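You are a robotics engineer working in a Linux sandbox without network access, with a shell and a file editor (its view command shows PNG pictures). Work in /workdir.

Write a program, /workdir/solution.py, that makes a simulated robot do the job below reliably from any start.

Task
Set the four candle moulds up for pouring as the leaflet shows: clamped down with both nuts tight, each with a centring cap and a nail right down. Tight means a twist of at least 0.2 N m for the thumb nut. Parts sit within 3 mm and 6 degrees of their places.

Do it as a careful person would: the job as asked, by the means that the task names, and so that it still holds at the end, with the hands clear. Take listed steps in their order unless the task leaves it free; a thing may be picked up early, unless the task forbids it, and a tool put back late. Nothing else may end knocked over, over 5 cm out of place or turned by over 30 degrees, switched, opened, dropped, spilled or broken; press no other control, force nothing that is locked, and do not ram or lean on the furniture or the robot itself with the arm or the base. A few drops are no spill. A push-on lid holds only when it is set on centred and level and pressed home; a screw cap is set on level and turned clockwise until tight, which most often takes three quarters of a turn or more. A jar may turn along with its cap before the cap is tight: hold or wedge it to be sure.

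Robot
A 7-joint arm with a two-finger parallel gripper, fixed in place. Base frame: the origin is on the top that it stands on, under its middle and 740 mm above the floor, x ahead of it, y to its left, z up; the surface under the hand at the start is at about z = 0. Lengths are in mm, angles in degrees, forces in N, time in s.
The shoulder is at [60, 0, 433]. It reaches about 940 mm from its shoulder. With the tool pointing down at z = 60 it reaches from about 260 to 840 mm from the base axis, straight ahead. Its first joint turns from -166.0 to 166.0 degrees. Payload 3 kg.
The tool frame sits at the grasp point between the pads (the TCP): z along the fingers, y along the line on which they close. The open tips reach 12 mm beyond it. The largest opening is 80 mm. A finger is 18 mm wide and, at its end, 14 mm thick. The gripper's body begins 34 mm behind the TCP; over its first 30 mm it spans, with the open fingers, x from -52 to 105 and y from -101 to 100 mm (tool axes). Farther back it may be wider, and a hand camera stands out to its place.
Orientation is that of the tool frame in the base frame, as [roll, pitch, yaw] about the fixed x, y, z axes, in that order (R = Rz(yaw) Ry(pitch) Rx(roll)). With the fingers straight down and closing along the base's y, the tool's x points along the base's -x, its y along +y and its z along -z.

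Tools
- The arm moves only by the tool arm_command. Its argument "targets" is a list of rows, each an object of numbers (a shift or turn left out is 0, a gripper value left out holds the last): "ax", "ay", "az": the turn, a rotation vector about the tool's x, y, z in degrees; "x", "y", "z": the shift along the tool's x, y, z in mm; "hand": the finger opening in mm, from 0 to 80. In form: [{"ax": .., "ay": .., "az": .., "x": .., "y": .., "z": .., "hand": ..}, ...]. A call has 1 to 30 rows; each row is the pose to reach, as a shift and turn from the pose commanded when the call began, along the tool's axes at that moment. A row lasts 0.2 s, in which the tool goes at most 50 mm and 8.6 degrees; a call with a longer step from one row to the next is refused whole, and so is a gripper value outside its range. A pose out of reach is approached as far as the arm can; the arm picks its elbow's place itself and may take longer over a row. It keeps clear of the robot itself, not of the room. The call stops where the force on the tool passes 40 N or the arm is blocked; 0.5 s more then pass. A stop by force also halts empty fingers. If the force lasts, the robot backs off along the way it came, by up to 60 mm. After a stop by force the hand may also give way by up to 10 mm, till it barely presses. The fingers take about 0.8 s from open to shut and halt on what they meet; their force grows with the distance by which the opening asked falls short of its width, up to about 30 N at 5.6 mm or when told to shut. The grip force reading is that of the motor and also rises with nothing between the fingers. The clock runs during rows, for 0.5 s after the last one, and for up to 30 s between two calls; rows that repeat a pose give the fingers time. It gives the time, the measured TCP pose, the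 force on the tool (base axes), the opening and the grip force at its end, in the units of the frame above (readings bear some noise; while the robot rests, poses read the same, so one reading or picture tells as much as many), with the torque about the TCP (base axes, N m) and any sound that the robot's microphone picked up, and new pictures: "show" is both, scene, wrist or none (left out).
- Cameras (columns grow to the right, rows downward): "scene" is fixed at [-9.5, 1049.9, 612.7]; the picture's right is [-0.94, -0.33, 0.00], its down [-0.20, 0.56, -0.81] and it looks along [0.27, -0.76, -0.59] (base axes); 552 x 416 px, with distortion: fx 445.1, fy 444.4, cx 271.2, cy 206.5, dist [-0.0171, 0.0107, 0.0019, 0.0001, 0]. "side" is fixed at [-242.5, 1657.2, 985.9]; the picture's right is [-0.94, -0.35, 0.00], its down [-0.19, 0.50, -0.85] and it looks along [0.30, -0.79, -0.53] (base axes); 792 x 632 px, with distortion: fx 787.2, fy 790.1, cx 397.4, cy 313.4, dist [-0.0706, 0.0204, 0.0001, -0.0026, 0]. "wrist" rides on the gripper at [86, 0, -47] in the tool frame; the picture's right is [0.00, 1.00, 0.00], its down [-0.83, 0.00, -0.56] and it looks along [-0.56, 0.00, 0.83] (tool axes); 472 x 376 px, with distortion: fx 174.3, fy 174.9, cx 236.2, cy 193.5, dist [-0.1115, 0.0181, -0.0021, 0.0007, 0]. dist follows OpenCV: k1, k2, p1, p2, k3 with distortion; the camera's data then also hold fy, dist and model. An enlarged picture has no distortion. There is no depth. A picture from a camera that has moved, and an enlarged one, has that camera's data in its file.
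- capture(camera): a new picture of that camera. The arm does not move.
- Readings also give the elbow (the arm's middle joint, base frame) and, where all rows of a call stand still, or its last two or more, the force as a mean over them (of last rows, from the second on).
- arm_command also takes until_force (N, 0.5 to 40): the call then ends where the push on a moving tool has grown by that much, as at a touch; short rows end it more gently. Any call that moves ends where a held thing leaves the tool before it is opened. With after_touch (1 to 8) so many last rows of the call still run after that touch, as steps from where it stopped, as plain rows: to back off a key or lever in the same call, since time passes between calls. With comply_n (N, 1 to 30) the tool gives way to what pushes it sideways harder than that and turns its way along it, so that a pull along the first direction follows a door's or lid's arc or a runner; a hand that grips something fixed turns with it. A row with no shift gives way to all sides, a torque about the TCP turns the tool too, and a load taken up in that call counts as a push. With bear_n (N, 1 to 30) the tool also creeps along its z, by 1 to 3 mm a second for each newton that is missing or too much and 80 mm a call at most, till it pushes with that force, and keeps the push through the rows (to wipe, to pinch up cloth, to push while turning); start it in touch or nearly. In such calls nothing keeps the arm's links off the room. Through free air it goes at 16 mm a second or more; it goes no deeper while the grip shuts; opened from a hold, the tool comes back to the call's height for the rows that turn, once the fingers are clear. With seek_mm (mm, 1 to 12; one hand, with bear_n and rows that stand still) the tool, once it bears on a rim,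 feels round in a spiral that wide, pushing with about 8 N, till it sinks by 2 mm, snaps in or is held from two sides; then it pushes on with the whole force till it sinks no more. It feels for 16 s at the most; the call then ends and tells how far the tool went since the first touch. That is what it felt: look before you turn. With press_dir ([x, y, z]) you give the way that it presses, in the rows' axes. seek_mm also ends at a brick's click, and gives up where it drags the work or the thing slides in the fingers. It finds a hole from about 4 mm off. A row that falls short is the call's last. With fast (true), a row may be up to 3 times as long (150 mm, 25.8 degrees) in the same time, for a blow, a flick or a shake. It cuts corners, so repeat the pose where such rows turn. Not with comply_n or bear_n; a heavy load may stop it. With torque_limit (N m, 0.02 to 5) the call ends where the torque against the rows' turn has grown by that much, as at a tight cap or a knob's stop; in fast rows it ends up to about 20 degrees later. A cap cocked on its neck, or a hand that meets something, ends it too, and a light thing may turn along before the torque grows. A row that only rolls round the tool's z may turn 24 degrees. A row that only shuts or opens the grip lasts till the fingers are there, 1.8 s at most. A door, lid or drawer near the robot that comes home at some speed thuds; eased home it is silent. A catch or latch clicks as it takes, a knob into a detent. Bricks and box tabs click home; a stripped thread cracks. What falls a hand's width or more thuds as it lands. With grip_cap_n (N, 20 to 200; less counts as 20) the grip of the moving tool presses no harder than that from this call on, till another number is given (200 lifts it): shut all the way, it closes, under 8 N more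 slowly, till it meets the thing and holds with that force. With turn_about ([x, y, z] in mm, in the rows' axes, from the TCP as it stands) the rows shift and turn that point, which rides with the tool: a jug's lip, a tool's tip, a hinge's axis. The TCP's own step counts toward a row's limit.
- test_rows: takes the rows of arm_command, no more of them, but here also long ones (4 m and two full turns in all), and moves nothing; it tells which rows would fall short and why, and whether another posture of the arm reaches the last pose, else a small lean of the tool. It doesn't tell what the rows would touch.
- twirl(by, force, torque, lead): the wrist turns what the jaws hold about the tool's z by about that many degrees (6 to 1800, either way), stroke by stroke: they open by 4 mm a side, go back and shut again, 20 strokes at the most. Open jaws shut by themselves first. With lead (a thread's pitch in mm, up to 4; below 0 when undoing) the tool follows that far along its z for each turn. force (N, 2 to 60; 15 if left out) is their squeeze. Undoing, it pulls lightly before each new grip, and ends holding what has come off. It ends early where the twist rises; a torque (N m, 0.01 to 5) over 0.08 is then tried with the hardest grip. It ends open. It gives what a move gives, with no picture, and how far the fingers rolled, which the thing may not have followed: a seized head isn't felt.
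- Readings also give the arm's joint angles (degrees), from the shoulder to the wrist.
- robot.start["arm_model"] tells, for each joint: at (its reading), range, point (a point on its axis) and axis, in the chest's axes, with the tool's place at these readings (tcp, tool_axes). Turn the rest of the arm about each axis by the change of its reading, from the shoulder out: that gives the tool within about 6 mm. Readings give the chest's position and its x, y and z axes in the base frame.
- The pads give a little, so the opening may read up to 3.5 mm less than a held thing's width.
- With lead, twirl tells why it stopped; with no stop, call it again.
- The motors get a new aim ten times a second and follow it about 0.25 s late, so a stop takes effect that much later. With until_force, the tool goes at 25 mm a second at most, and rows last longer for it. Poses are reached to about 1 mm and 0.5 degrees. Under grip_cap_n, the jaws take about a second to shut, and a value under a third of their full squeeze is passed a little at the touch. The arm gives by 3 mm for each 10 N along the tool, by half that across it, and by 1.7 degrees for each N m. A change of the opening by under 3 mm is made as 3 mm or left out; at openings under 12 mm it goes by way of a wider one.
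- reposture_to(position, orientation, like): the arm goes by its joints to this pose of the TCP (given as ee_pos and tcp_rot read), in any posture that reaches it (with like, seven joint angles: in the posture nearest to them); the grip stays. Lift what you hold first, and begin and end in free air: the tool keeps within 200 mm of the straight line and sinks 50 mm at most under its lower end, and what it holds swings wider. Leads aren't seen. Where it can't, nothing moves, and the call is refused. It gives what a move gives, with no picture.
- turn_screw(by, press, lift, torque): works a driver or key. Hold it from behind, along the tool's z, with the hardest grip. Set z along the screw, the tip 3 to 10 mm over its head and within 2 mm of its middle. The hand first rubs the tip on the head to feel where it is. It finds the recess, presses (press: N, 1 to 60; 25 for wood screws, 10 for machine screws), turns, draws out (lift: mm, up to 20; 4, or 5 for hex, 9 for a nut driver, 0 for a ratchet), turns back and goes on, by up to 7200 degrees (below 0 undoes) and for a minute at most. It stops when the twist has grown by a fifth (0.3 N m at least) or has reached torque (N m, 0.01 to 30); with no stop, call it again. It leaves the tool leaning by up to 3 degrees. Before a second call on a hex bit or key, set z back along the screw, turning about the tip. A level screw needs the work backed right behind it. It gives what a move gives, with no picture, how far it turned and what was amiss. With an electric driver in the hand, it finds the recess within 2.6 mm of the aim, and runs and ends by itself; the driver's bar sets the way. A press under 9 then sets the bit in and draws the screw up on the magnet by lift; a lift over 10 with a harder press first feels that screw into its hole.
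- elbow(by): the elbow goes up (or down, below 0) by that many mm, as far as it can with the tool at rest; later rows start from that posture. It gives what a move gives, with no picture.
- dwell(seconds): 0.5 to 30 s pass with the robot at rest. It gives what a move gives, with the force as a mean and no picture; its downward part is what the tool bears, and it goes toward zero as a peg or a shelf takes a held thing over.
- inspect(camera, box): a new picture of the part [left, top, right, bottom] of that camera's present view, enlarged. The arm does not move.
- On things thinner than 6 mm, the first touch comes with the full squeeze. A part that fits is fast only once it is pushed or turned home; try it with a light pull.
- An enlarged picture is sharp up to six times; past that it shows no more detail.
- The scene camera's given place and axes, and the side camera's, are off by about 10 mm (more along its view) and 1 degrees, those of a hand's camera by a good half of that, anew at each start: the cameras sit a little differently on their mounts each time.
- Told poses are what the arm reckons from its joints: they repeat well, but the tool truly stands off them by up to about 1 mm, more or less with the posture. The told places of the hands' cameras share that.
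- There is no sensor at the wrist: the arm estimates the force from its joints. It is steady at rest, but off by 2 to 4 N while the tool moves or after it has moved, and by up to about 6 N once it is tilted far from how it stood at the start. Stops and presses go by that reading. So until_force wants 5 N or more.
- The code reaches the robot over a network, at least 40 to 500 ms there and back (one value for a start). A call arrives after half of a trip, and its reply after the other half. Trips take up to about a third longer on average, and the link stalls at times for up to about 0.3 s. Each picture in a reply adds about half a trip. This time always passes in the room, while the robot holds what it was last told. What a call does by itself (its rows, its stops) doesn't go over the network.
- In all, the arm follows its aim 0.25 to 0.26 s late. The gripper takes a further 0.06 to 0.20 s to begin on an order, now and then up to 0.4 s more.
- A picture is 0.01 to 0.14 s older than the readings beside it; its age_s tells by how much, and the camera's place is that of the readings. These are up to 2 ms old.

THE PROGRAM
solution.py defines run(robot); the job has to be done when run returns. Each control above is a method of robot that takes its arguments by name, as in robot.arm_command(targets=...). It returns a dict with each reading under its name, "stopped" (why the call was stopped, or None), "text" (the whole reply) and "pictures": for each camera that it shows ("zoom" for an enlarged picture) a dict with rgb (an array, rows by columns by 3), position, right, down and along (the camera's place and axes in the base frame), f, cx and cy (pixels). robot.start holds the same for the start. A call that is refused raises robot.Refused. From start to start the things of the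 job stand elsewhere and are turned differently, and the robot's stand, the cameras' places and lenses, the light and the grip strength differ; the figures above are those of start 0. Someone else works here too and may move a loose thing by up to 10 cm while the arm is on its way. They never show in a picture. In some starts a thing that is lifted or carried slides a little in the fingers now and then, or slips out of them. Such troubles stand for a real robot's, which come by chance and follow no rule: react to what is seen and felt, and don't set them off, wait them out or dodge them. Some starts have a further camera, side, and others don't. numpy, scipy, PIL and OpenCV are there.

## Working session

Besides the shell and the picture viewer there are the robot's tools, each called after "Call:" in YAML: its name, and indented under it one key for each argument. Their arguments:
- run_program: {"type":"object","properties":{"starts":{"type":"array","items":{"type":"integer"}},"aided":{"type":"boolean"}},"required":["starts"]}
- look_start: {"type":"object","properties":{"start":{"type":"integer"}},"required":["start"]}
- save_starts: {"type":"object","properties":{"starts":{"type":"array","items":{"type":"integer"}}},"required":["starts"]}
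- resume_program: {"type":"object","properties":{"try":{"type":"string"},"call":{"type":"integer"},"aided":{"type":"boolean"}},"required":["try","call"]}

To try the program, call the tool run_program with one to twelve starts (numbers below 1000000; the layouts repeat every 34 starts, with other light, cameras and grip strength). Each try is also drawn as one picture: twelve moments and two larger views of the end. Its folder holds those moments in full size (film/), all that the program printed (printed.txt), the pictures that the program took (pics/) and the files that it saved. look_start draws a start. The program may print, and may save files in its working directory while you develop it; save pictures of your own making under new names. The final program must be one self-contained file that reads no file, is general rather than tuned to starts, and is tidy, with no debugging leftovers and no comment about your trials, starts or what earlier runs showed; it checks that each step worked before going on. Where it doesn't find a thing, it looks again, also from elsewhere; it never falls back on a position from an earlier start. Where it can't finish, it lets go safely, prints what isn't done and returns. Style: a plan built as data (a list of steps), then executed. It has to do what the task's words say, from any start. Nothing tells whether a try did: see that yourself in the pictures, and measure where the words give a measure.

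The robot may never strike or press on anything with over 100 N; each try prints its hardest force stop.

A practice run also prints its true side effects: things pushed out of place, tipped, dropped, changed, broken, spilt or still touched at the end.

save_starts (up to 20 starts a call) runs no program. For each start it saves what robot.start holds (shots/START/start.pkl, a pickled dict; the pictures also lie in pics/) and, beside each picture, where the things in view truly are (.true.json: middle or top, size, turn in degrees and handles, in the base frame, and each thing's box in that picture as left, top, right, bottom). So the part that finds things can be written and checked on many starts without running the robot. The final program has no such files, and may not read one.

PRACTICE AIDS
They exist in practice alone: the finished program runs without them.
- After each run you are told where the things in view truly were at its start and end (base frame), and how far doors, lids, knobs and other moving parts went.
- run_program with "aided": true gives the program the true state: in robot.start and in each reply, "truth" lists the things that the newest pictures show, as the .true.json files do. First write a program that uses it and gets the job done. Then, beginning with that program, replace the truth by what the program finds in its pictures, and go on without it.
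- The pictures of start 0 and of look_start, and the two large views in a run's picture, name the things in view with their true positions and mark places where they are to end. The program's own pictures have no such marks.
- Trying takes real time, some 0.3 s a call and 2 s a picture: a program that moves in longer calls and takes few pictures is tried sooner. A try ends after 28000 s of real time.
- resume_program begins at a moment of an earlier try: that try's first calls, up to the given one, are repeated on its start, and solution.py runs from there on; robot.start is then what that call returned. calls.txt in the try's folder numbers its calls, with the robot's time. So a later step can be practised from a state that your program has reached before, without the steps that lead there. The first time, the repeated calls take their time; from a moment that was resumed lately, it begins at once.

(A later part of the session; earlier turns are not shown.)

```bash
cd /workdir && cat src/s3_vision.py src/s4_kinematics.py
```

```text
# ------------------------------------------------------------------------------------------ vision

DIRECTIONS = 16


class Camera:
    """A lens, and how far the camera truly sits off its told place."""

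    def __init__(self, picture):
        self.matrix = np.array([[picture["f"], 0, picture["cx"] - 0.5],
                                [0, picture.get("fy", picture["f"]), picture["cy"] - 0.5],
                                [0, 0, 1]])
        self.distortion = np.array(picture.get("dist", np.zeros(5)), float)
        self.size = np.array(picture["rgb"].shape[1::-1])
        self.error = np.eye(4)

    def box_round(self, points):
        """The part of the picture that holds these points, given in the camera's frame."""
        slopes = points[:, :2] / np.maximum(points[:, 2:], 1)
        slopes *= np.minimum(1, 2 / np.maximum(norm(slopes, axis=1, keepdims=True), 1e-9))
        pixels = cv2.projectPoints(np.c_[slopes, np.ones(len(slopes))], np.zeros(3), np.zeros(3),
                                   self.matrix, self.distortion)[0][:, 0]
        low, high = np.clip([pixels.min(0), pixels.max(0)], 0, self.size)
        size = np.maximum(high - low, self.size / 6)
        low = np.clip((low + high - size) / 2, 0, self.size - size)
        return [int(v) for v in np.r_[low, low + size]]


def told_pose(picture):
    axes = np.array([picture["right"], picture["down"], picture["along"]]).T
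    return pose(Rotation.from_matrix(axes).as_matrix(), picture["position"])


class View:
    """A picture without distortion, with the bodies (the hand) that stood in front of the lens."""

    def __init__(self, picture, camera, screens=()):
        lens = Camera(picture)
        self.rgb = np.ascontiguousarray(picture["rgb"], np.uint8)
        if lens.distortion.any():
            self.rgb = cv2.undistort(self.rgb, lens.matrix, lens.distortion)
        self.f, self.centre, self.size = lens.matrix.diagonal()[:2], lens.matrix[:2, 2], lens.size
        self.told, self.camera, self.screens = told_pose(picture), camera, list(screens)
        self.smooth = cv2.GaussianBlur(self.rgb.astype(np.float32), (0, 0), 0.8)

    @property
    def T(self):
        return self.told @ self.camera.error

    @cached_property
    def edge_distance(self):
        """For each direction and pixel, how far the nearest edge of that direction is."""
        tones = 32 * np.sqrt(self.smooth + 30)
        gx, gy = (cv2.Scharr(tones, cv2.CV_32F, *order) for order in ((1, 0), (0, 1)))
        xx, xy, yy = (gx * gx).mean(2), (gx * gy).mean(2), (gy * gy).mean(2)
        across, strength = np.arctan2(2 * xy, xx - yy) / 2, np.sqrt(xx + yy)
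        least = max(50, 4 * np.percentile(strength, 25))
        edges = cv2.Canny((strength * np.cos(across)).astype(np.int16),
                          (strength * np.sin(across)).astype(np.int16), least, 1.6 * least,
                          L2gradient=True) > 0
        sector = (across / np.pi + 0.5) * DIRECTIONS
        masks = [edges & (abs(wrapped(sector - k, DIRECTIONS)) < 1.4) for k in range(DIRECTIONS)]
        return np.array([np.minimum(cv2.distanceTransform(np.uint8(~m), cv2.DIST_L2, 3), 999)
                         for m in masks])

    def project(self, points):
        """Pixels of these points, and the pixels per mm there."""
        T = self.T
        q = (points - T[:3, 3]) @ T[:3, :3]
        depth = np.maximum(q[..., 2], 1e-3)
        return self.f * q[..., :2] / depth[..., None] + self.centre, self.f[0] / depth

    def shows(self, pixels, margin=3):
        return ((pixels >= margin) & (pixels < self.size - 1 - margin)).all(-1)

    def on_level(self, pixels, z):
        """Where the rays of these pixels meet the level z."""
        T = self.T
        rays = np.c_[(pixels - self.centre) / self.f, np.ones(len(pixels))] @ T[:3, :3].T
        return T[:3, 3] + rays * (z - T[2, 3]) / np.minimum(rays[:, 2:], -1e-3)

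    def slopes(self, points, tangents):
        return unit(self.project(points + 0.1 * tangents)[0] - self.project(points)[0])

    def edges_of(self, group, others=(), most=None):
        """The points and directions of the group's edges that can be seen in this view."""
        eye = self.T[:3, 3]
        points, tangents = [], []
        for body in group:
            p, t = body.shape.edges(apply(inv(body.T), eye))
            points.append(apply(body.T, p))
            tangents.append(t @ body.T[:3, :3].T)
        points, tangents = np.vstack(points), np.vstack(tangents)
        keep = np.flatnonzero(self.shows(self.project(points)[0]))
        if most:
            keep = keep[::max(1, len(points) // most)]
        for body in [*group, *self.screens, *others]:
            local = inv(body.T)
            keep = keep[~body.shape.hides(apply(local, points[keep]), apply(local, eye))]
        return points[keep], tangents[keep]

    def agreement(self, points, tangents, slack):
        """For each point, from 0 to 1, whether an edge of its direction lies within slack mm."""
        pixels, scale = self.project(points)
        slope = self.slopes(points, tangents)
        k = np.rint(np.arctan2(slope[..., 1], slope[..., 0]) / np.pi * DIRECTIONS).astype(int)
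        column, row = np.moveaxis(np.rint(np.clip(pixels, 0, self.size - 1)).astype(int), -1, 0)
        gap = self.edge_distance[k % DIRECTIONS, row, column] / (1.8 + slack * scale)
        return np.maximum(1 - gap * gap, 0) * self.shows(pixels)

    def snap(self, points, tangents, reach):
        """The picture's edges within reach mm of these: the points, pixels, normals and scales."""
        pixels, scale = self.project(points)
        normals = self.slopes(points, tangents)[:, ::-1] * [1, -1]
        reach = np.minimum(1.5 + reach * scale, 30)
        steps = spread(np.ceil(reach.max()) + 1, 0.5)
        lines = (pixels[:, None] + normals[:, None] * steps[:, None]).astype(np.float32)
        profile = cv2.remap(self.smooth, lines, None, cv2.INTER_CUBIC,
                            borderMode=cv2.BORDER_REPLICATE)
        slope, steps = norm(profile[:, 2:] - profile[:, :-2], axis=2), steps[2:-2]
        a, b, c = slope[:, :-2], slope[:, 1:-1], slope[:, 2:]
        nearness = np.maximum(1 - (steps / (1.2 * reach[:, None])) ** 2, 0)
        merit = ((b >= a) & (b > c) & (b > 4)) * np.sqrt(b) * nearness
        best = np.arange(len(points)), merit.argmax(1)
        a, b, c, found = a[best], b[best], c[best], merit[best] > 0
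        offset = steps[best[1]] + 0.25 * (a - c) / np.minimum(a - 2 * b + c, -1e-6)
        pixels = pixels + normals * offset[:, None]
        return points[found], pixels[found], normals[found], scale[found]


def ratings(views, group, changes, slack, others=(), most=None):
    """For each of these changes of the group's pose, the share of its edges that are seen there."""
    total, count = np.zeros(len(changes)), 0
    turns = changes[:, :3, :3].transpose(0, 2, 1)
    for view in views:
        points, tangents = view.edges_of(group, others, most)
        if len(points):
            moved = points @ turns + changes[:, None, :3, 3]
            total += view.agreement(moved, tangents @ turns, slack).sum(1)
            count += len(points)
    return total / (count + 6)


def support(views, group, others=()):
    return ratings(views, group, np.eye(4)[None], 0.2, others)[0]


def refine(views, group, frame, play, reach, others=()):
    """The change of the group's pose that lays its edges on the pictures'.

    play tells how far it is likely to be off along and about the frame's axes; 0 holds it fixed.
    """
    play, x = np.asarray(play, float), np.zeros(6)
    reaches = np.geomspace(max(reach, 0.3), 0.3, 4 + int(reach))
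    for reach in [*reaches, 0.25]:
        change = frame @ motion(x * play) @ inv(frame)
        origin, axes = (change @ frame)[:3, 3], frame[:3, :3]
        rows, misses = [np.zeros((0, 6))], [np.zeros(0)]
        for view in views:
            points, tangents = view.edges_of([body.moved(change) for body in group], others)
            if len(points):
                points, pixels, normals, scale = view.snap(points, tangents, reach)
                normals = normals / (0.4 + 0.35 * reach * scale[:, None])
                here = view.project(points)[0]
                shifts = [*axes.T, *(np.radians(np.cross(a, points - origin)) for a in axes.T)]
                rows.append(np.transpose([((view.project(points + 0.01 * s)[0] - here)
                                           * normals).sum(1) for s in shifts]) * 100 * play)
                misses.append(((pixels - here) * normals).sum(1))
        rows, misses, step = np.vstack(rows), np.concatenate(misses), np.zeros(6)
        trust = 30 / max(len(misses), 30)
        for _ in range(6):
            weighted = rows.T * trust / (1 + (misses - rows @ step) ** 2)
            step = np.linalg.solve(weighted @ rows + np.eye(6), weighted @ misses - x)
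        x += step
    return frame @ motion(x * play) @ inv(frame)


def locate(views, group, frame, spans, play, others=(), step=1.5):
    """Searches within spans (along and about the frame's axes); gives the change and its support."""
    size = max(norm(body.middle - frame[:3, 3]) + 0.7 * body.shape.radius for body in group)
    steps = [step] * 3 + [np.degrees(step / size)] * 3
    offsets = grid(*[spread(span, s) for span, s in zip(spans, steps)])
    changes = frame @ motion(offsets) @ inv(frame)
    rated = ratings(views, group, changes, 0.7 * step, others, most=250)
    results = []
    while len(results) < 3 and rated.max() >= 0:
        k = rated.argmax()
        start = changes[k]
        rated[(abs(offsets - offsets[k]) / steps).max(1) < 1.1] = -1
        moved = [body.moved(start) for body in group]
        change = refine(views, moved, start @ frame, play, step, others) @ start
        results.append((change, support(views, [body.moved(change) for body in group], others)))
    return max(results, key=lambda result: result[1])


def calibrate(camera, views, plate, others):
    """Fits the camera's error and the plate's place together, from views of it from all sides."""
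    for reach in (6, 5, 4, 3, 2, 1.5, 1, 0.6, 0.4, 0.3):
        seen = [(view, view.edges_of([plate], others)) for view in views]
        matches = [(view, view.snap(*edges, reach)) for view, edges in seen if len(edges[0])]
        error, T = camera.error, plate.T

        def misses(x):
            camera.error, plate.T = error @ motion(x[:6]), T @ at(x[6], x[7], 0, x[8])
            change = plate.T @ inv(T)
            return np.concatenate(
                [((view.project(apply(change, points))[0] - pixels) * normals).sum(1)
                 / (0.3 + 0.3 * reach * scale) for view, (points, pixels, normals, scale) in matches]
                + [motion_of(camera.error) / [10, 10, 10, 1.5, 1.5, 1.5]])

        misses(least_squares(misses, np.zeros(9), loss="cauchy", max_nfev=12).x)
# -------------------------------------------------------------------------------------- kinematics

SHOULDER = np.array([60.0, 0.0, 433.0])
UPPER_ARM, ELBOW_OFFSET, FOREARM, WRIST_OFFSET, TOOL_LENGTH = 316, 82.5, 384, 88, 207.1
LINKS = [SHOULDER, (0, 0, 0), (0, 0, UPPER_ARM), (ELBOW_OFFSET, 0, 0), (-ELBOW_OFFSET, 0, FOREARM),
         (0, 0, 0), (-WRIST_OFFSET, 0, 0)]
LIMITS = np.array([[-164, -99, -164, 6, -164, -33, -209], [164, 99, 164, 174, 164, 179, 119]])

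# Balls that cover the arm from the elbow on: joint frame (7 is the tool's), x, y, z, radius.
ARM_BALLS = np.array([(2, 0, 0, -80, 62), (3, 0, -55, 0, 60), (3, 0, 55, 0, 60),
                      (4, 0, 0, -300, 60), (4, 0, 0, -220, 60), (4, 0, 55, -150, 45),
                      (4, 0, 80, -80, 35), (4, 0, 70, 0, 55), (5, 0, 0, 0, 52),
                      (6, 0, 0, -35, 48), (6, 0, 0, 20, 48), (6, 0, 0, 70, 46),
                      (6, 0, -60, 80, 32)], float)
HAND_BALLS = np.array([(7, 0, y, z, 30) for y in (-78, -39, 0, 39, 78) for z in (-58, -92)]
                      + [(7, 98, 0, -65, 26), (7, -34, 0, -68, 27)], float)
# Upright parts of the robot itself (its column, its foot, its mast): x, y, top, radius.
COLUMNS = np.array([(60, 0, 330, 66), (60, 0, 140, 74), (-20, 0, 160, 78), (-165, 165, 2000, 45)])


def frames_of(joints):
    """For each row of joint angles, the frames of the seven joints and of the tool."""
    q = np.radians(np.atleast_2d(joints))
    T, frames = np.eye(4), []
    for k, link in enumerate(LINKS):
        i, j = (2, 0) if k % 2 else (0, 1)
        turn = np.tile(pose(np.eye(3), link), (len(q), 1, 1))
        turn[:, i, i] = turn[:, j, j] = np.cos(q[:, k])
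        turn[:, j, i], turn[:, i, j] = np.sin(q[:, k]), -np.sin(q[:, k])
        T = T @ turn
        frames.append(T)
    return np.stack(frames + [T @ pose(np.eye(3), TOOL_LENGTH * UP)], 1)


def room_to_limits(joints):
    return np.minimum(joints - LIMITS[0], LIMITS[1] - joints)


def postures(T):
    """Joint angles that put the tool at T, for every other degree of the last joint."""
    def dot(a, b):
        return (a * b).sum(-1, keepdims=True)

    def angle(a, b, about):
        return np.arctan2(dot(np.cross(a, b), about), dot(a, b))

    x, y, z, position = T[:3].T
    j7, wrist_side, shoulder_side = grid(np.radians(np.arange(*LIMITS[:, 6], 2)),
                                         (-1, 1), (-1, 1)).T[..., None]
    back = np.cos(j7) * x - np.sin(j7) * y
    wrist = position - TOOL_LENGTH * z + WRIST_OFFSET * back - SHOULDER
    span, wrist = norm(wrist, axis=1, keepdims=True), unit(wrist)
    upper, fore = np.hypot([UPPER_ARM, FOREARM], ELBOW_OFFSET)
    upper_kink, fore_kink = np.arctan2(ELBOW_OFFSET, [UPPER_ARM, FOREARM])
    with np.errstate(invalid="ignore"):
        j4 = (np.pi + upper_kink + fore_kink
              - np.arccos((upper ** 2 + fore ** 2 - span ** 2) / (2 * upper * fore)))
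        slant = fore_kink + np.arccos((fore ** 2 + span ** 2 - upper ** 2) / (2 * fore * span))
        a, b = dot(wrist, z), -dot(wrist, back)
        j6 = np.arctan2(b, a) + wrist_side * np.arccos(np.cos(slant) / np.hypot(a, b))
        axis5 = np.cos(j6) * z - np.sin(j6) * back
        axis4 = unit(np.cross(wrist, axis5))
        axis3 = np.cos(j4) * axis5 - np.sin(j4) * np.cross(axis4, axis5)
        j1 = np.arctan2(shoulder_side * axis3[:, 1:2], shoulder_side * axis3[:, :1])
        j2 = shoulder_side * np.arccos(axis3[:, 2:])
        j3 = angle(np.c_[-np.sin(j1), np.cos(j1), 0 * j1], axis4, axis3)
        j5 = angle(axis4, np.cross(z, back), axis5)
        joints = np.degrees(np.c_[j1, j2, j3, j4, j5, wrapped(j6, 2 * np.pi), j7])
        return joints[(room_to_limits(joints) > 1).all(1)]


def follow(joints, start, goal):
    """The postures that these become as the tool goes straight from start to goal."""
    way = motion_of(inv(start) @ goal)
    n = 1 + int(max(norm(way[:3]) / 15, norm(way[3:]) / 8))
    joints = np.array(joints, float, ndmin=2)
    for share in [*np.arange(1, n + 1) / n, 1, 1]:
        aim, frames = start @ motion(share * way), frames_of(joints)
        tool = frames[:, 7]
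        axes = np.stack([frames[:, k, :3, 1 if k % 2 else 2] for k in range(7)], 1)
        levers = tool[:, None, :3, 3] - frames[:, :7, :3, 3]
        jacobian = np.concatenate([np.radians(np.cross(axes, levers)), axes], 2)
        turn = Rotation.from_matrix(aim[:3, :3] @ tool[:, :3, :3].transpose(0, 2, 1))
        miss = np.c_[aim[:3, 3] - tool[:, :3, 3], turn.as_rotvec(degrees=True)]
        square = jacobian.transpose(0, 2, 1) @ jacobian + 1e-3 * np.eye(6)
        joints = joints + (jacobian @ np.linalg.solve(square, miss[..., None]))[..., 0]
    return joints


def ball_centres(frames, balls):
    local = np.c_[balls[:, 1:4], np.ones(len(balls))]
    return np.einsum("nbij,bj->nbi", frames[:, balls[:, 0].astype(int), :3], local)


def self_clearance(frames):
    """How far the forearm, wrist and hand stay from the rest of the robot."""
    balls = np.vstack([ARM_BALLS, HAND_BALLS])
    centres, radii = ball_centres(frames, balls), balls[:, 4]
    gaps = [np.hypot(norm(centres[..., :2] - (x, y), axis=2), np.maximum(centres[..., 2] - top, 0))
            - radius for x, y, top, radius in COLUMNS]
    shoulder = np.array([(0, 0, 62, 0, 62), (0, 0, 0, 0, 62), (0, 0, -62, 0, 62),
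                         (0, 0, -45, -65, 62), (1, 0, 45, 65, 62)], float)
    for centre, radius in zip(ball_centres(frames, shoulder).transpose(1, 0, 2), shoulder[:, 4]):
        gaps.append(norm(centres - centre[:, None], axis=2) - radius)
    return (np.min(gaps, 0) - radii).min(1)
```

```bash
cd /workdir && cat src/s5_planning.py src/s6_arm.py dev/dbg.py dev/x2.py dev/build.py
```

```text
# ---------------------------------------------------------------------------------------- planning

FINGERS_DOWN = np.diag([1.0, -1.0, -1.0, 1.0])
PAD_MIDDLE = 3


def grip_pose(height, yaw, lean=0):
    """The tool with its pads at a height on the z axis and its camera toward yaw.

    A lean above zero tips the hand away from the camera's side.
    """
    return at(0, 0, height, yaw) @ FINGERS_DOWN @ pitched(lean) @ at(z=-PAD_MIDDLE)


def shortfall(value, least, ample):
    """A cost that is 0 from ample up, 1 at least, and infinite below that."""
    return np.where(value < least, np.inf, (np.maximum(ample - value, 0) / (ample - least)) ** 2)


class Space:
    """The free space among a set of bodies."""

    def __init__(self, bodies):
        self.cloud = np.vstack([body.skin for body in bodies])
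        self.tree = cKDTree(self.cloud)

    def near(self, T, middle, radius):
        return apply(inv(T), self.cloud[self.tree.query_ball_point(apply(T, middle), radius)])

    def hand_gaps(self, T, opening):
        """The room left round the fingers, and round the rest of the hand."""
        points = self.near(T, (20, 0, -50), 160)
        points = points[(points[:, 2] < 40) & (points[:, 0] > -80)]
        gaps = []
        for piece in gripper(opening) + HAND_FITTINGS:
            middle = apply(T, (*piece.centre, (piece.z0 + piece.z1) / 2))
            height = middle[2] - abs(T[2, :3]) @ (*piece.size, (piece.z1 - piece.z0) / 2)
            gaps.append(min(piece.distance(points).min(initial=25), height))
        return min(gaps[:6]), min(gaps[6:])

    def body_gap(self, shape, T):
        return shape.distance(self.near(T, shape.middle, shape.radius + 25)).min(initial=25)

    def arm_gaps(self, frames):
        gaps = self.tree.query(ball_centres(frames, ARM_BALLS), distance_upper_bound=130)[0]
        return (gaps - ARM_BALLS[:, 4]).min(1)

    def posture_costs(self, joints):
        frames = frames_of(joints)
        awkward = (joints[:, 2] / 150) ** 2 + (joints[:, 4] / 200) ** 2
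        stretched = shortfall(joints[:, 3], 36, 55)
        return (awkward + stretched + 1.5 * shortfall(room_to_limits(joints), 3, 24).sum(1)
                + 3 * shortfall(self_clearance(frames), 14, 50)
                + 3 * shortfall(self.arm_gaps(frames), 12, 50))

    def best_posture(self, poses, present):
        """The cost of going straight through these poses, and the posture to begin that in."""
        first = joints = postures(poses[0])
        cost = 0.5 * abs(first - present).max(1, initial=0) / 180
        for start, goal in zip([None, *poses], poses):
            if not len(cost):
                break
            if start is not None:
                joints = follow(joints, start, goal)
                cost[norm(frames_of(joints)[:, 7, :3, 3] - goal[:3, 3], axis=1) > 1] = np.inf
            cost = cost + self.posture_costs(joints) / len(poses)
            keep = np.isfinite(cost)
            first, joints, cost = first[keep], joints[keep], cost[keep]
        return (cost.min(), first[cost.argmin()]) if len(cost) else (np.inf, None)

    def cheapest(self, options, opening, present, bound=np.inf):
        """The best of these (cost, poses, label) options, as (total cost, posture, label)."""
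        best = (bound, None, None)
        for cost, poses, label in sorted(options, key=lambda option: option[0]):
            for T in poses[::-1]:
                if cost < best[0]:
                    fingers, hand = self.hand_gaps(T, opening)
                    cost += 1.5 * shortfall(fingers, 0.5, 5) + 2 * shortfall(hand, 4, 18)
            if cost < best[0]:
                effort, joints = self.best_posture(poses, present)
                if cost + effort < best[0]:
                    best = (cost + effort, joints, label)
        return best

    def is_clear(self, start, goal, opening, load):
        """Whether the arm can swing between two postures; load is a body in the tool frame."""
        n = 2 + int(abs(goal - start).max() / 1.5)
        frames = frames_of(np.linspace(start, goal, n))
        if self_clearance(frames).min() < 12 or self.arm_gaps(frames).min() < 10:
            return False

        def gap(T):
            carried = self.body_gap(load.shape, T @ load.T) if load else np.inf
            return min(carried, *self.hand_gaps(T, opening))

        tools = frames[:, 7]
        needed = min(15, gap(tools[0]) - 1, gap(tools[-1]) - 1)
        order = sorted(range(n), key=lambda k: k % 8)
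        return all(gap(tools[k]) >= needed for k in order)

    def route(self, start, goal, opening, load):
        """Postures that lead clear of everything to the goal, over a higher way where need be."""
        def lifted(joints, up, out):
            T = frames_of(joints)[0, 7]
            away = out * unit(T[:2, 3] - SHOULDER[:2])
            return follow(joints, T, at(*away, up) @ T)[0]

        if self.is_clear(start, goal, opening, load):
            return [goal]
        heights = frames_of([start, goal])[:, 7, 2, 3]
        for rise, out in itertools.product((0, 30, 70, 120, 190), (0, 50, -50)):
            a, b = (lifted(q, heights.max() - z + rise, out * (rise > 50))
                    for q, z in zip((start, goal), heights))
            halfway = (a + b) / 2
            sag = heights.max() + rise - frames_of(halfway)[0, 7, 2, 3]
            for way in ([a, b], [a, lifted(halfway, max(sag, 0) + 20, 2 * out), b]):
                way = [q for q in way if min(abs(q - start).max(), abs(q - goal).max()) > 0.5]
                if all(room_to_limits(q).min() > 2 for q in way) and all(
                        self.is_clear(p, q, opening, load)
                        for p, q in zip([start, *way], [*way, goal])):
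                    return [*way, goal]
        raise Setback("the arm has no clear way there")
# --------------------------------------------------------------------------------------- the robot


class Arm:
    """The robot's controls in terms of poses in the base frame."""

    def __init__(self, robot):
        self.robot, self.reading = robot, robot.start
        pictures = robot.start["pictures"]
        self.cameras = {name: Camera(picture) for name, picture in pictures.items()}
        self.places = {name: told_pose(picture) for name, picture in pictures.items()}
        self.places["wrist"] = inv(self.T) @ self.places["wrist"]
        self.aim = self.T

    @property
    def T(self):
        rotation = Rotation.from_euler("xyz", self.reading["tcp_rot"], degrees=True)
        return pose(rotation.as_matrix(), self.reading["ee_pos"])

    @property
    def joints(self):
        return np.array(self.reading["joint angles"], float)

    @property
    def opening(self):
        return self.reading["width"]

    def call(self, control, aim=None, **arguments):
        """Calls a control; aim is the pose that it leaves commanded unless it is stopped."""
        try:
            reply = getattr(self.robot, control)(**arguments)
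        except self.robot.Refused as refusal:
            raise Setback(f"{control} was refused: {refusal}") from refusal
        if "ee_pos" in reply:
            self.reading = reply
            arrived = aim is not None and norm(motion_of(inv(aim) @ self.T)) < 2.5
            self.aim = aim if arrived and not reply["stopped"] else self.T
        return reply

    def rows(self, steps, hand=None, **options):
        rows = [dict(zip(("x", "y", "z", "ax", "ay", "az"), map(float, step))) for step in steps]
        if hand is not None:
            rows = [dict(row, hand=float(hand)) for row in rows]
        return self.call("arm_command", self.aim @ motion(steps[-1]), targets=rows, **options)

    def move(self, T, step=20, **options):
        """Goes straight to T, by step mm a row."""
        way = motion_of(inv(self.aim) @ T)
        n = min(1 + int(max(norm(way[:3]) / step, norm(way[3:]) / 7)), 30)
        return self.rows([way * (k + 1) / n for k in range(n)], **options)

    def set_opening(self, opening):
        return self.rows(np.zeros((2, 6)), hand=np.clip(opening, 0, 80))

    def swing(self, joints):
        T = frames_of(joints)[0, 7]
        angles = Rotation.from_matrix(T[:3, :3]).as_euler("xyz", degrees=True)
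        return self.call("reposture_to", T, position=T[:3, 3].tolist(),
                         orientation=angles.tolist(), like=joints.tolist())

    def look(self, points, name="wrist"):
        """A picture enlarged to these points."""
        camera = self.cameras[name]
        place = self.T @ self.places[name] if name == "wrist" else self.places[name]
        box = camera.box_round(apply(inv(place @ camera.error), points))
        picture = self.call("inspect", camera=name, box=box)["pictures"]["zoom"]
        pieces = gripper(self.opening) + ([] if name == "wrist" else HAND_FITTINGS)
        return View(picture, camera, [Body(Shape(30, *pieces), self.T)])
import time, pickle
np.set_printoptions(precision=2,suppress=True,linewidth=200)
_call=Arm.call
NC=[0]
_log=open('log.txt','w');_print=print
def print(*a): _print(*a,file=_log,flush=True)
def _logged(self,control,aim=None,**a):
    NC[0]+=1
    try:r=_call(self,control,aim,**a)
    except Setback as e:
        print(f'#{NC[0]}',e,self.joints,np.array(a.get('like',0)));raise
    if 'truth' in r and r['truth']: self.truth=r['truth']
    if 'ee_pos' in r:
        extra=[l for l in r['text'].split('\n') if l.split(':')[0] not in ('time_s','ee_pos','tcp_rot','ft_force','torque','width','grasp_force','joint angles','elbow',"joints allow a turn about the tool's z of",'chest position','chest axes','mean force')]
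        o={k:(np.round(v,2).tolist()) for k,v in a.items() if k not in('targets','position','orientation','like')}
        if 'targets' in a:o['to']=[round(v,1) for v in a['targets'][-1].values()]
        if 'like' in a:o['dq']=np.round(self.joints-a['like']).astype(int).tolist()
        print(f'#{NC[0]}',control[:5],o,'t',r['time_s'],r['ee_pos'],'e',np.round(self.T[:3,3]-aim[:3,3],1).tolist() if aim is not None else '','F',r['ft_force'],'w',r['width'],r['grasp_force'],np.round(self.joints).astype(int).tolist() if 'like' in a else '',r['torque'] if control=='twirl' or 'torque_limit' in a else '',r['stopped'] or '',extra or '')
    return r
Arm.call=_logged
def draw(view,group,others=(),name=None,S=2):
    im=cv2.resize(view.rgb[:,:,::-1],None,fx=S,fy=S,interpolation=cv2.INTER_CUBIC)
    for g,o,c in ((group,others,(0,255,0)),):
        if g:
            for u in view.project(view.edges_of(g,o)[0])[0]: cv2.circle(im,tuple(int(v) for v in ((u+.5)*S-.5)*8),10,c,-1,cv2.LINE_AA,3)
    if name: cv2.imwrite(f'd{NC[0]:04d}_{name}.jpg',im)
    return im
def show(T): return np.r_[T[:3,3],Rotation.from_matrix(T[:3,:3]).as_euler('xyz',degrees=True)]
def around(bodies,m): 
    P=np.vstack([b.skin[::7] for b in bodies]);return (P[:,None]+np.vstack([np.eye(3),-np.eye(3)])*m).reshape(-1,3)
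def run(robot):
    try:run2(robot)
    except Exception:
        import traceback;print(traceback.format_exc()[-600:])
def run2(robot):
    st=robot.dwell(seconds=.5);rs=[robot.capture(camera=c) for c in('wrist','scene')]
    robot.start=dict(st,pictures={**rs[0]['pictures'],**rs[1]['pictures']},truth=rs[1]['truth'])
    arm=Arm(robot);arm.cameras['wrist'].error=motion([4.1,-.05,-.31,.04,-.48,.24])
    print(robot.start['truth'])
    SH={'cooling plate':PLATE,'single mould':MOULD,'centring cap':CAP,'long nail':NAIL,'clamp plate':CLAMP,'thumb nut':NUT}
    parts=[Body(SH[t['name']],at(*t['centre'][:2],t['foot_top_z'][0],t['yaw'])) for t in robot.start['truth']]
    of=lambda s:[p for p in parts if p.shape is s]
    plate=of(PLATE)[0];c=np.mean([n.T[:3,3] for n in of(NAIL)],0)
    rack=Body(RACK,at(c[0],c[1],0,yaw_of(of(NAIL)[0].T))@at(y=46))
    leaf=Body(Shape(10,block((-210,210),(0,5),(0,300))),rack.T@at(335,160)@motion([0,0,0,-22,0,0]))
    fixed=[Body(STAND,np.eye(4)),rack,leaf]
    def travel(q,load=None,skip=None):
        for j in Space(fixed+[p for p in parts if p is not skip]).route(arm.joints,q,arm.opening,load):
            try:arm.swing(j)
            except Setback:
                for jj in np.linspace(arm.joints,j,5)[1:]:arm.swing(jj)
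    plate.T=at(257,367.95,0,-98.15);placed=[plate]+of(MOULD)+of(CLAMP);of(CLAMP)[0].T=plate.T@at(-.3,0,62)
    parts[:]=[p for p in parts if p.shape is not NUT]+[Body(NUT,plate.T@at(-90,0,80)),Body(NUT,at(212,575,9))];placed.append(parts[-2])
    def transfer(part,seat,hold,width,up,down,leans,yaws,entry):
        others=fixed+[p for p in parts if p is not part];sp=Space(others);B=plate.T@seat;best=(np.inf,)
        t0=time.time()
        for lean in leans:
            h=hold(lean)
            for y in range(0,360,15):
                G=grip_pose(h,y,lean);c0=abs(lean)/30
                c1,q1,_=sp.cheapest([(c0,[raised(part.T@G,up),part.T@G],0)],width,arm.joints,best[0])
                if q1 is None: continue
                c2,q2,k=sp.cheapest([(c1,[raised(B@at(yaw=k)@G,down),B@at(yaw=k)@G],k) for k in yaws],width,q1,best[0])
                if q2 is not None: best=(c2,q1,q2,G,k,lean,y)
        c2,q1,q2,G,k,lean,y=best;print('plan',c2,lean,y,k,'%.1fs'%(time.time()-t0))
        arm.set_opening(width);travel(q1)
        v=arm.look(around([part],5))
        rot=[0,0,4] if part.shape in(CAP,CLAMP) else [0,0,0]
        ch,s=locate([v],[part],part.T,[3,3,0]+rot,[3,3,.5]+([1,1,0] if part.shape is NAIL else rot),others);part.T=ch@part.T;print('seen',show(part.T),s);draw(v,[part],others,'pick')
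        arm.move(raised(part.T@G,18));arm.move(part.T@G,step=5,until_force=8)
        arm.set_opening(0);H=inv(arm.T)@part.T
        arm.move(raised(arm.T,up));travel(q2,Body(part.shape,H),part)
        part.T=arm.T@H;print('H0',show(H))
        v=arm.look(around([part,Body(part.shape,raised(B,entry))],12))
        ch,s=locate([v],[part],arm.T,[2,0,2,0,0,0],[2,1,2,1,2,1],others);part.T=ch@part.T;H=inv(arm.T)@part.T;print('H1',show(H),s)
        ch,s=locate([v],placed,B,[2,2,0,0,0,0],[2,2,1,0,0,.2],[part]);print('target',motion_of(inv(B)@ch@B),s);B=ch@B
        draw(v,[part]+[p.moved(ch) for p in placed],(),'place')
        goal=B@at(yaw=k)@inv(H)
        arm.move(raised(goal,entry+4))
        r=arm.move(raised(goal,-3 if part.shape is not NAIL else 8),step=2.5,until_force=7)
        print('short',motion_of(inv(B@at(yaw=k))@arm.T@H))
        part.T=plate.T@seat@at(yaw=k);placed.append(part)
        return H
    def leave(w,up=40):
        arm.set_opening(w);arm.move(raised(arm.T,up));v=arm.look(around(placed[-1:],10));p=placed[-1]
        ch,s=locate([v],[p],p.T,[2,2,6,0,0,0],[2,2,5,1,1,1],placed[:-1]);print('after',show(inv(plate.T)@ch@p.T),s);draw(v,[p.moved(ch)],placed[:-1],'after')
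    def roll(by,dz=0,step=22,**k):
        n=int(abs(by)/step)+1;r=arm.rows([[0,0,dz*(i+1)/n,0,0,by*(i+1)/n] for i in range(n)],**k);print('   q',arm.joints,r['torque']);return r
    def height(n):
        v=arm.look(around([n],6));ch,s=locate([v],[n],n.T,[0,0,4,0,0,0],[.3,.5,5,1,1,0],[p for p in placed if p is not n]);n.T=ch@n.T;z=show(inv(plate.T)@n.T);print('nut',z,s);return z[2]
    def rundown(n):
        arm.set_opening(36);height(n);arm.move(raised(arm.T,n.T[2,3]+17-arm.T[2,3]))
        roll(-135-arm.joints[6]);z=height(n)
        for k in range(20):
            if z<68.9:break
            arm.move(raised(arm.aim,n.T[2,3]+17-arm.aim[2,3]))
            arm.set_opening(0);roll(180,.8,torque_limit=.5);arm.set_opening(36);roll(-180);z=height(n)
    n1,n2=of(NUT)
    arm.move(raised(arm.T,-10),step=1.5,until_force=6)
    rundown(n1);arm.move(raised(arm.T,40));qa=arm.joints
    transfer(n2,at(90,0,78),lambda l:13,38,70,30,[0,-20],range(0,360,30),8)
    rundown(n2);arm.set_opening(0)
    for k in range(9):roll(20,.1,step=10)
    arm.set_opening(36);roll(-180);height(n2);arm.move(raised(arm.T,40))
    travel(qa);arm.move(raised(arm.aim,-40))
    for j in range(3):
        arm.set_opening(0)
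        for k in range(9):roll(20,.1,step=10)
        arm.set_opening(36);roll(-180);height(n1)
    arm.move(raised(arm.T,40))
    transfer(min(of(CAP),key=lambda c:-c.T[1,3]),at(*RECESSES[0],71),lambda l:12.5+9*(np.cos(np.radians(l))+abs(np.sin(np.radians(l)))),28,60,35,[0,20,40],(0,180),7)
    arm.look(around(placed[-1:],30),'scene')
    arm.move(raised(arm.T,-12),step=1.5,until_force=22);arm.look(around(placed[-1:],30),'scene');arm.move(raised(arm.T,5));leave(28)
    transfer(of(NAIL)[3],at(*RECESSES[0],15),lambda l:86,20,60,105,[0],range(0,360,30),80)
    arm.look(around(placed[-1:],30),'scene');leave(20);arm.look(around(placed[-1:],30),'scene')
import glob,sys
def text(extra=(),files=None):
    return '\n\n'.join(open(f).read() for f in (files or sorted(glob.glob('/workdir/src/s*.py')))+list(extra))
if __name__=='__main__':
    open('/workdir/dev/lib.py','w').write(text())
    open('/workdir/solution.py','w').write(text(sys.argv[1:]))
```

```bash
cd /workdir && ls runs; sed -n 95,116p runs/006_start0/calls.txt | cut -c1-200; cat dev/x1.py
```

```text
003_start0
004_start0
005_start0
006_start0
95 141.1 s arm_command
96 142.0 s reposture_to
97 144.1 s reposture_to
98 145.2 s reposture_to
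99 145.2 s inspect
100 146.2 s arm_command
101 147.5 s arm_command
102 147.6 s inspect
103 175.9 s twirl
104 175.9 s inspect
105 238.4 s twirl
106 238.4 s inspect
107 299.8 s twirl
108 299.9 s inspect
109 354.9 s twirl
110 354.9 s inspect
111 355.9 s arm_command
112 356.8 s arm_command
113 356.9 s inspect
def around(bodies,m): 
    P=np.vstack([b.skin[::7] for b in bodies]);return (P[:,None]+np.vstack([np.eye(3),-np.eye(3)])*m).reshape(-1,3)
def run(robot):
    try:run2(robot)
    except Exception:
        import traceback;print(traceback.format_exc()[-600:])
def run2(robot):
    arm=Arm(robot)
    SH={'cooling plate':PLATE,'single mould':MOULD,'centring cap':CAP,'long nail':NAIL,'clamp plate':CLAMP,'thumb nut':NUT}
    parts=[Body(SH[t['name']],at(*t['centre'][:2],t['foot_top_z'][0],t['yaw'])) for t in robot.start['truth']]
    of=lambda s:[p for p in parts if p.shape is s]
    plate=of(PLATE)[0];c=np.mean([n.T[:3,3] for n in of(NAIL)],0)
    rack=Body(RACK,at(c[0],c[1],0,yaw_of(of(NAIL)[0].T))@at(y=46))
    leaf=Body(Shape(10,block((-210,210),(0,5),(0,300))),rack.T@at(335,160)@motion([0,0,0,-22,0,0]))
    fixed=[Body(STAND,np.eye(4)),rack,leaf]
    def travel(q,load=None,skip=None):
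        for j in Space(fixed+[p for p in parts if p is not skip]).route(arm.joints,q,arm.opening,load):
            try:arm.swing(j)
            except Setback:
                for jj in np.linspace(arm.joints,j,5)[1:]:arm.swing(jj)
    sp=Space(fixed+parts);views=[]
    az=heading(plate.T[:2,3]-SHOULDER[:2])
    for yaw,z,back in ((az+100,150,0),(az+200,190,30),(az+300,150,20)):
        T=at(*plate.T[:2,3],0,yaw)@at(back)@grip_pose(z,0)
        travel(sp.best_posture([T],arm.joints)[1]);views.append(arm.look(around([plate],5)))
    calibrate(arm.cameras['wrist'],views,plate,[p for p in parts if p is not plate]);print('cal',motion_of(arm.cameras['wrist'].error),show(plate.T))
    placed=[plate]
    def transfer(part,seat,hold,width,up,down,leans,yaws,entry):
        others=fixed+[p for p in parts if p is not part];sp=Space(others);B=plate.T@seat;best=(np.inf,)
        t0=time.time()
        for lean in leans:
            h=hold(lean)
            for y in range(0,360,15):
                G=grip_pose(h,y,lean);c0=abs(lean)/30
                c1,q1,_=sp.cheapest([(c0,[raised(part.T@G,up),part.T@G],0)],width,arm.joints,best[0])
                if q1 is None: continue
                c2,q2,k=sp.cheapest([(c1,[raised(B@at(yaw=k)@G,down),B@at(yaw=k)@G],k) for k in yaws],width,q1,best[0])
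                if q2 is not None: best=(c2,q1,q2,G,k,lean,y)
        c2,q1,q2,G,k,lean,y=best;print('plan',c2,lean,y,k,'%.1fs'%(time.time()-t0))
        arm.set_opening(width);travel(q1)
        v=arm.look(around([part],5))
        rot=[0,0,4] if part.shape in(CAP,CLAMP) else [0,0,0]
        ch,s=locate([v],[part],part.T,[3,3,0]+rot,[3,3,.5]+([1,1,0] if part.shape is NAIL else rot),others);part.T=ch@part.T;print('seen',show(part.T),s);draw(v,[part],others,'pick')
        arm.move(raised(part.T@G,18));arm.move(part.T@G,step=5,until_force=8)
        arm.set_opening(0);H=inv(arm.T)@part.T
        arm.move(raised(arm.T,up));travel(q2,Body(part.shape,H),part)
        part.T=arm.T@H;print('H0',show(H))
        v=arm.look(around([part,Body(part.shape,raised(B,entry))],12))
        ch,s=locate([v],[part],arm.T,[2,0,2,0,0,0],[2,1,2,1,2,1],others);part.T=ch@part.T;H=inv(arm.T)@part.T;print('H1',show(H),s)
        ch,s=locate([v],placed,B,[2,2,0,0,0,0],[2,2,1,0,0,.2],[part]);print('target',motion_of(inv(B)@ch@B),s);B=ch@B
        draw(v,[part]+[p.moved(ch) for p in placed],(),'place')
        goal=B@at(yaw=k)@inv(H)
        arm.move(raised(goal,entry+4))
        r=arm.move(raised(goal,-3 if part.shape is not NAIL else 8),step=2.5,until_force=7)
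        print('short',motion_of(inv(B@at(yaw=k))@arm.T@H))
        part.T=plate.T@seat@at(yaw=k);placed.append(part)
        return H
    def leave(w,up=40):
        arm.set_opening(w);arm.move(raised(arm.T,up));v=arm.look(around(placed[-1:],10));p=placed[-1]
        ch,s=locate([v],[p],p.T,[2,2,6,0,0,0],[2,2,5,1,1,1],placed[:-1]);print('after',show(inv(plate.T)@ch@p.T),s);draw(v,[p.moved(ch)],placed[:-1],'after')
    for m,c in zip(of(MOULD),RECESSES):
        transfer(m,at(*c,10),lambda l:62.5,55,80,35,[0],range(0,360,30),10);leave(52)
    transfer(of(CLAMP)[0],at(0,0,62),lambda l:19,35,110,45,[0],(0,180),23);leave(30)
    for n,c in zip(of(NUT),STUDS):
        transfer(n,at(*c,83),lambda l:13,38,70,25,[0],range(0,360,30),3)
        arm.look(around([n],30),'scene')
        arm.call('twirl',by=360,force=15,torque=0.3,lead=1.25)
        arm.look(around([n],30),'scene')
        for k in range(3):
            r=arm.call('twirl',by=1500,force=15,torque=0.3,lead=1.25)
            arm.look(around([n],30),'scene')
            if r['stopped']:break
        n.T=plate.T@at(*c,69);leave(36)
    transfer(of(CAP)[3],at(*RECESSES[0],71),lambda l:12.5+9*(np.cos(np.radians(l))+abs(np.sin(np.radians(l)))),28,60,35,[0,20,40],(0,180),7)
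    arm.look(around(placed[-1:],30),'scene')
    arm.move(raised(arm.T,-12),step=1.5,until_force=22);arm.look(around(placed[-1:],30),'scene');arm.move(raised(arm.T,5));leave(28)
    transfer(of(NAIL)[3],at(*RECESSES[0],15),lambda l:86,20,60,105,[0],range(0,360,30),80)
    arm.look(around(placed[-1:],30),'scene');leave(20);arm.look(around(placed[-1:],30),'scene')
```

Call:
resume_program:
  try: "006_start0"
  call: 102
  aided: true

```text
start 0: the program ran to its end; ended at 529 s after 274 calls; force stops 5, the hardest at 67 N; side effects: none; picture: runs/007_start0/film.png
truly, at the start (base frame, mm): cooling plate middle [257.0, 368.0, 43.0], turned -98.0 degrees; single mould middle [297.0, 179.0, 43.0], turned -91.0 degrees; centring cap middle [202.0, 182.0, 21.0], turned -91.0 degrees; long nail middle [274.0, 688.0, 59.0], turned -90.0 degrees; single mould middle [311.0, 97.0, 43.0], turned -7.0 degrees; centring cap middle [200.0, 100.0, 21.0], turned -91.0 degrees; long nail middle [274.0, 643.0, 59.0], turned -90.0 degrees; single mould middle [392.0, 177.0, 43.0], turned -91.0 degrees; centring cap middle [198.0, 18.0, 21.0], turned -91.0 degrees; long nail middle [274.0, 598.0, 59.0], turned -90.0 degrees; single mould middle [390.0, 95.0, 43.0], turned -91.0 degrees; centring cap middle [293.0, 15.0, 21.0], turned -91.0 degrees; long nail middle [274.0, 553.0, 59.0], turned -90.0 degrees; clamp plate middle [382.0, 620.0, 25.0], turned -90.0 degrees; thumb nut middle [201.0, 686.0, 17.0], turned -119.0 degrees; thumb nut middle [212.0, 575.0, 17.0], turned -90.0 degrees
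truly, at the end (base frame, mm): cooling plate middle [252.0, 368.0, 43.0], turned -102.0 degrees; single mould middle [223.0, 413.0, 44.0], turned -73.0 degrees; centring cap middle [202.0, 182.0, 21.0], turned -91.0 degrees; long nail middle [274.0, 688.0, 59.0], turned -90.0 degrees; single mould middle [296.0, 397.0, 44.0], turned 78.0 degrees; centring cap middle [200.0, 100.0, 21.0], turned -91.0 degrees; long nail middle [274.0, 643.0, 59.0], turned -90.0 degrees; single mould middle [208.0, 340.0, 44.0], turned -74.0 degrees; centring cap middle [198.0, 18.0, 21.0], turned -91.0 degrees; long nail middle [274.0, 598.0, 59.0], turned -90.0 degrees; single mould middle [280.0, 324.0, 44.0], turned -43.0 degrees; centring cap middle [293.0, 15.0, 21.0], turned -91.0 degrees; long nail middle [274.0, 553.0, 59.0], turned -90.0 degrees; clamp plate middle [251.0, 369.0, 78.0], turned -102.0 degrees; thumb nut middle [271.0, 456.0, 76.0], turned -173.0 degrees; thumb nut middle [232.0, 281.0, 76.0], turned -168.0 degrees
```

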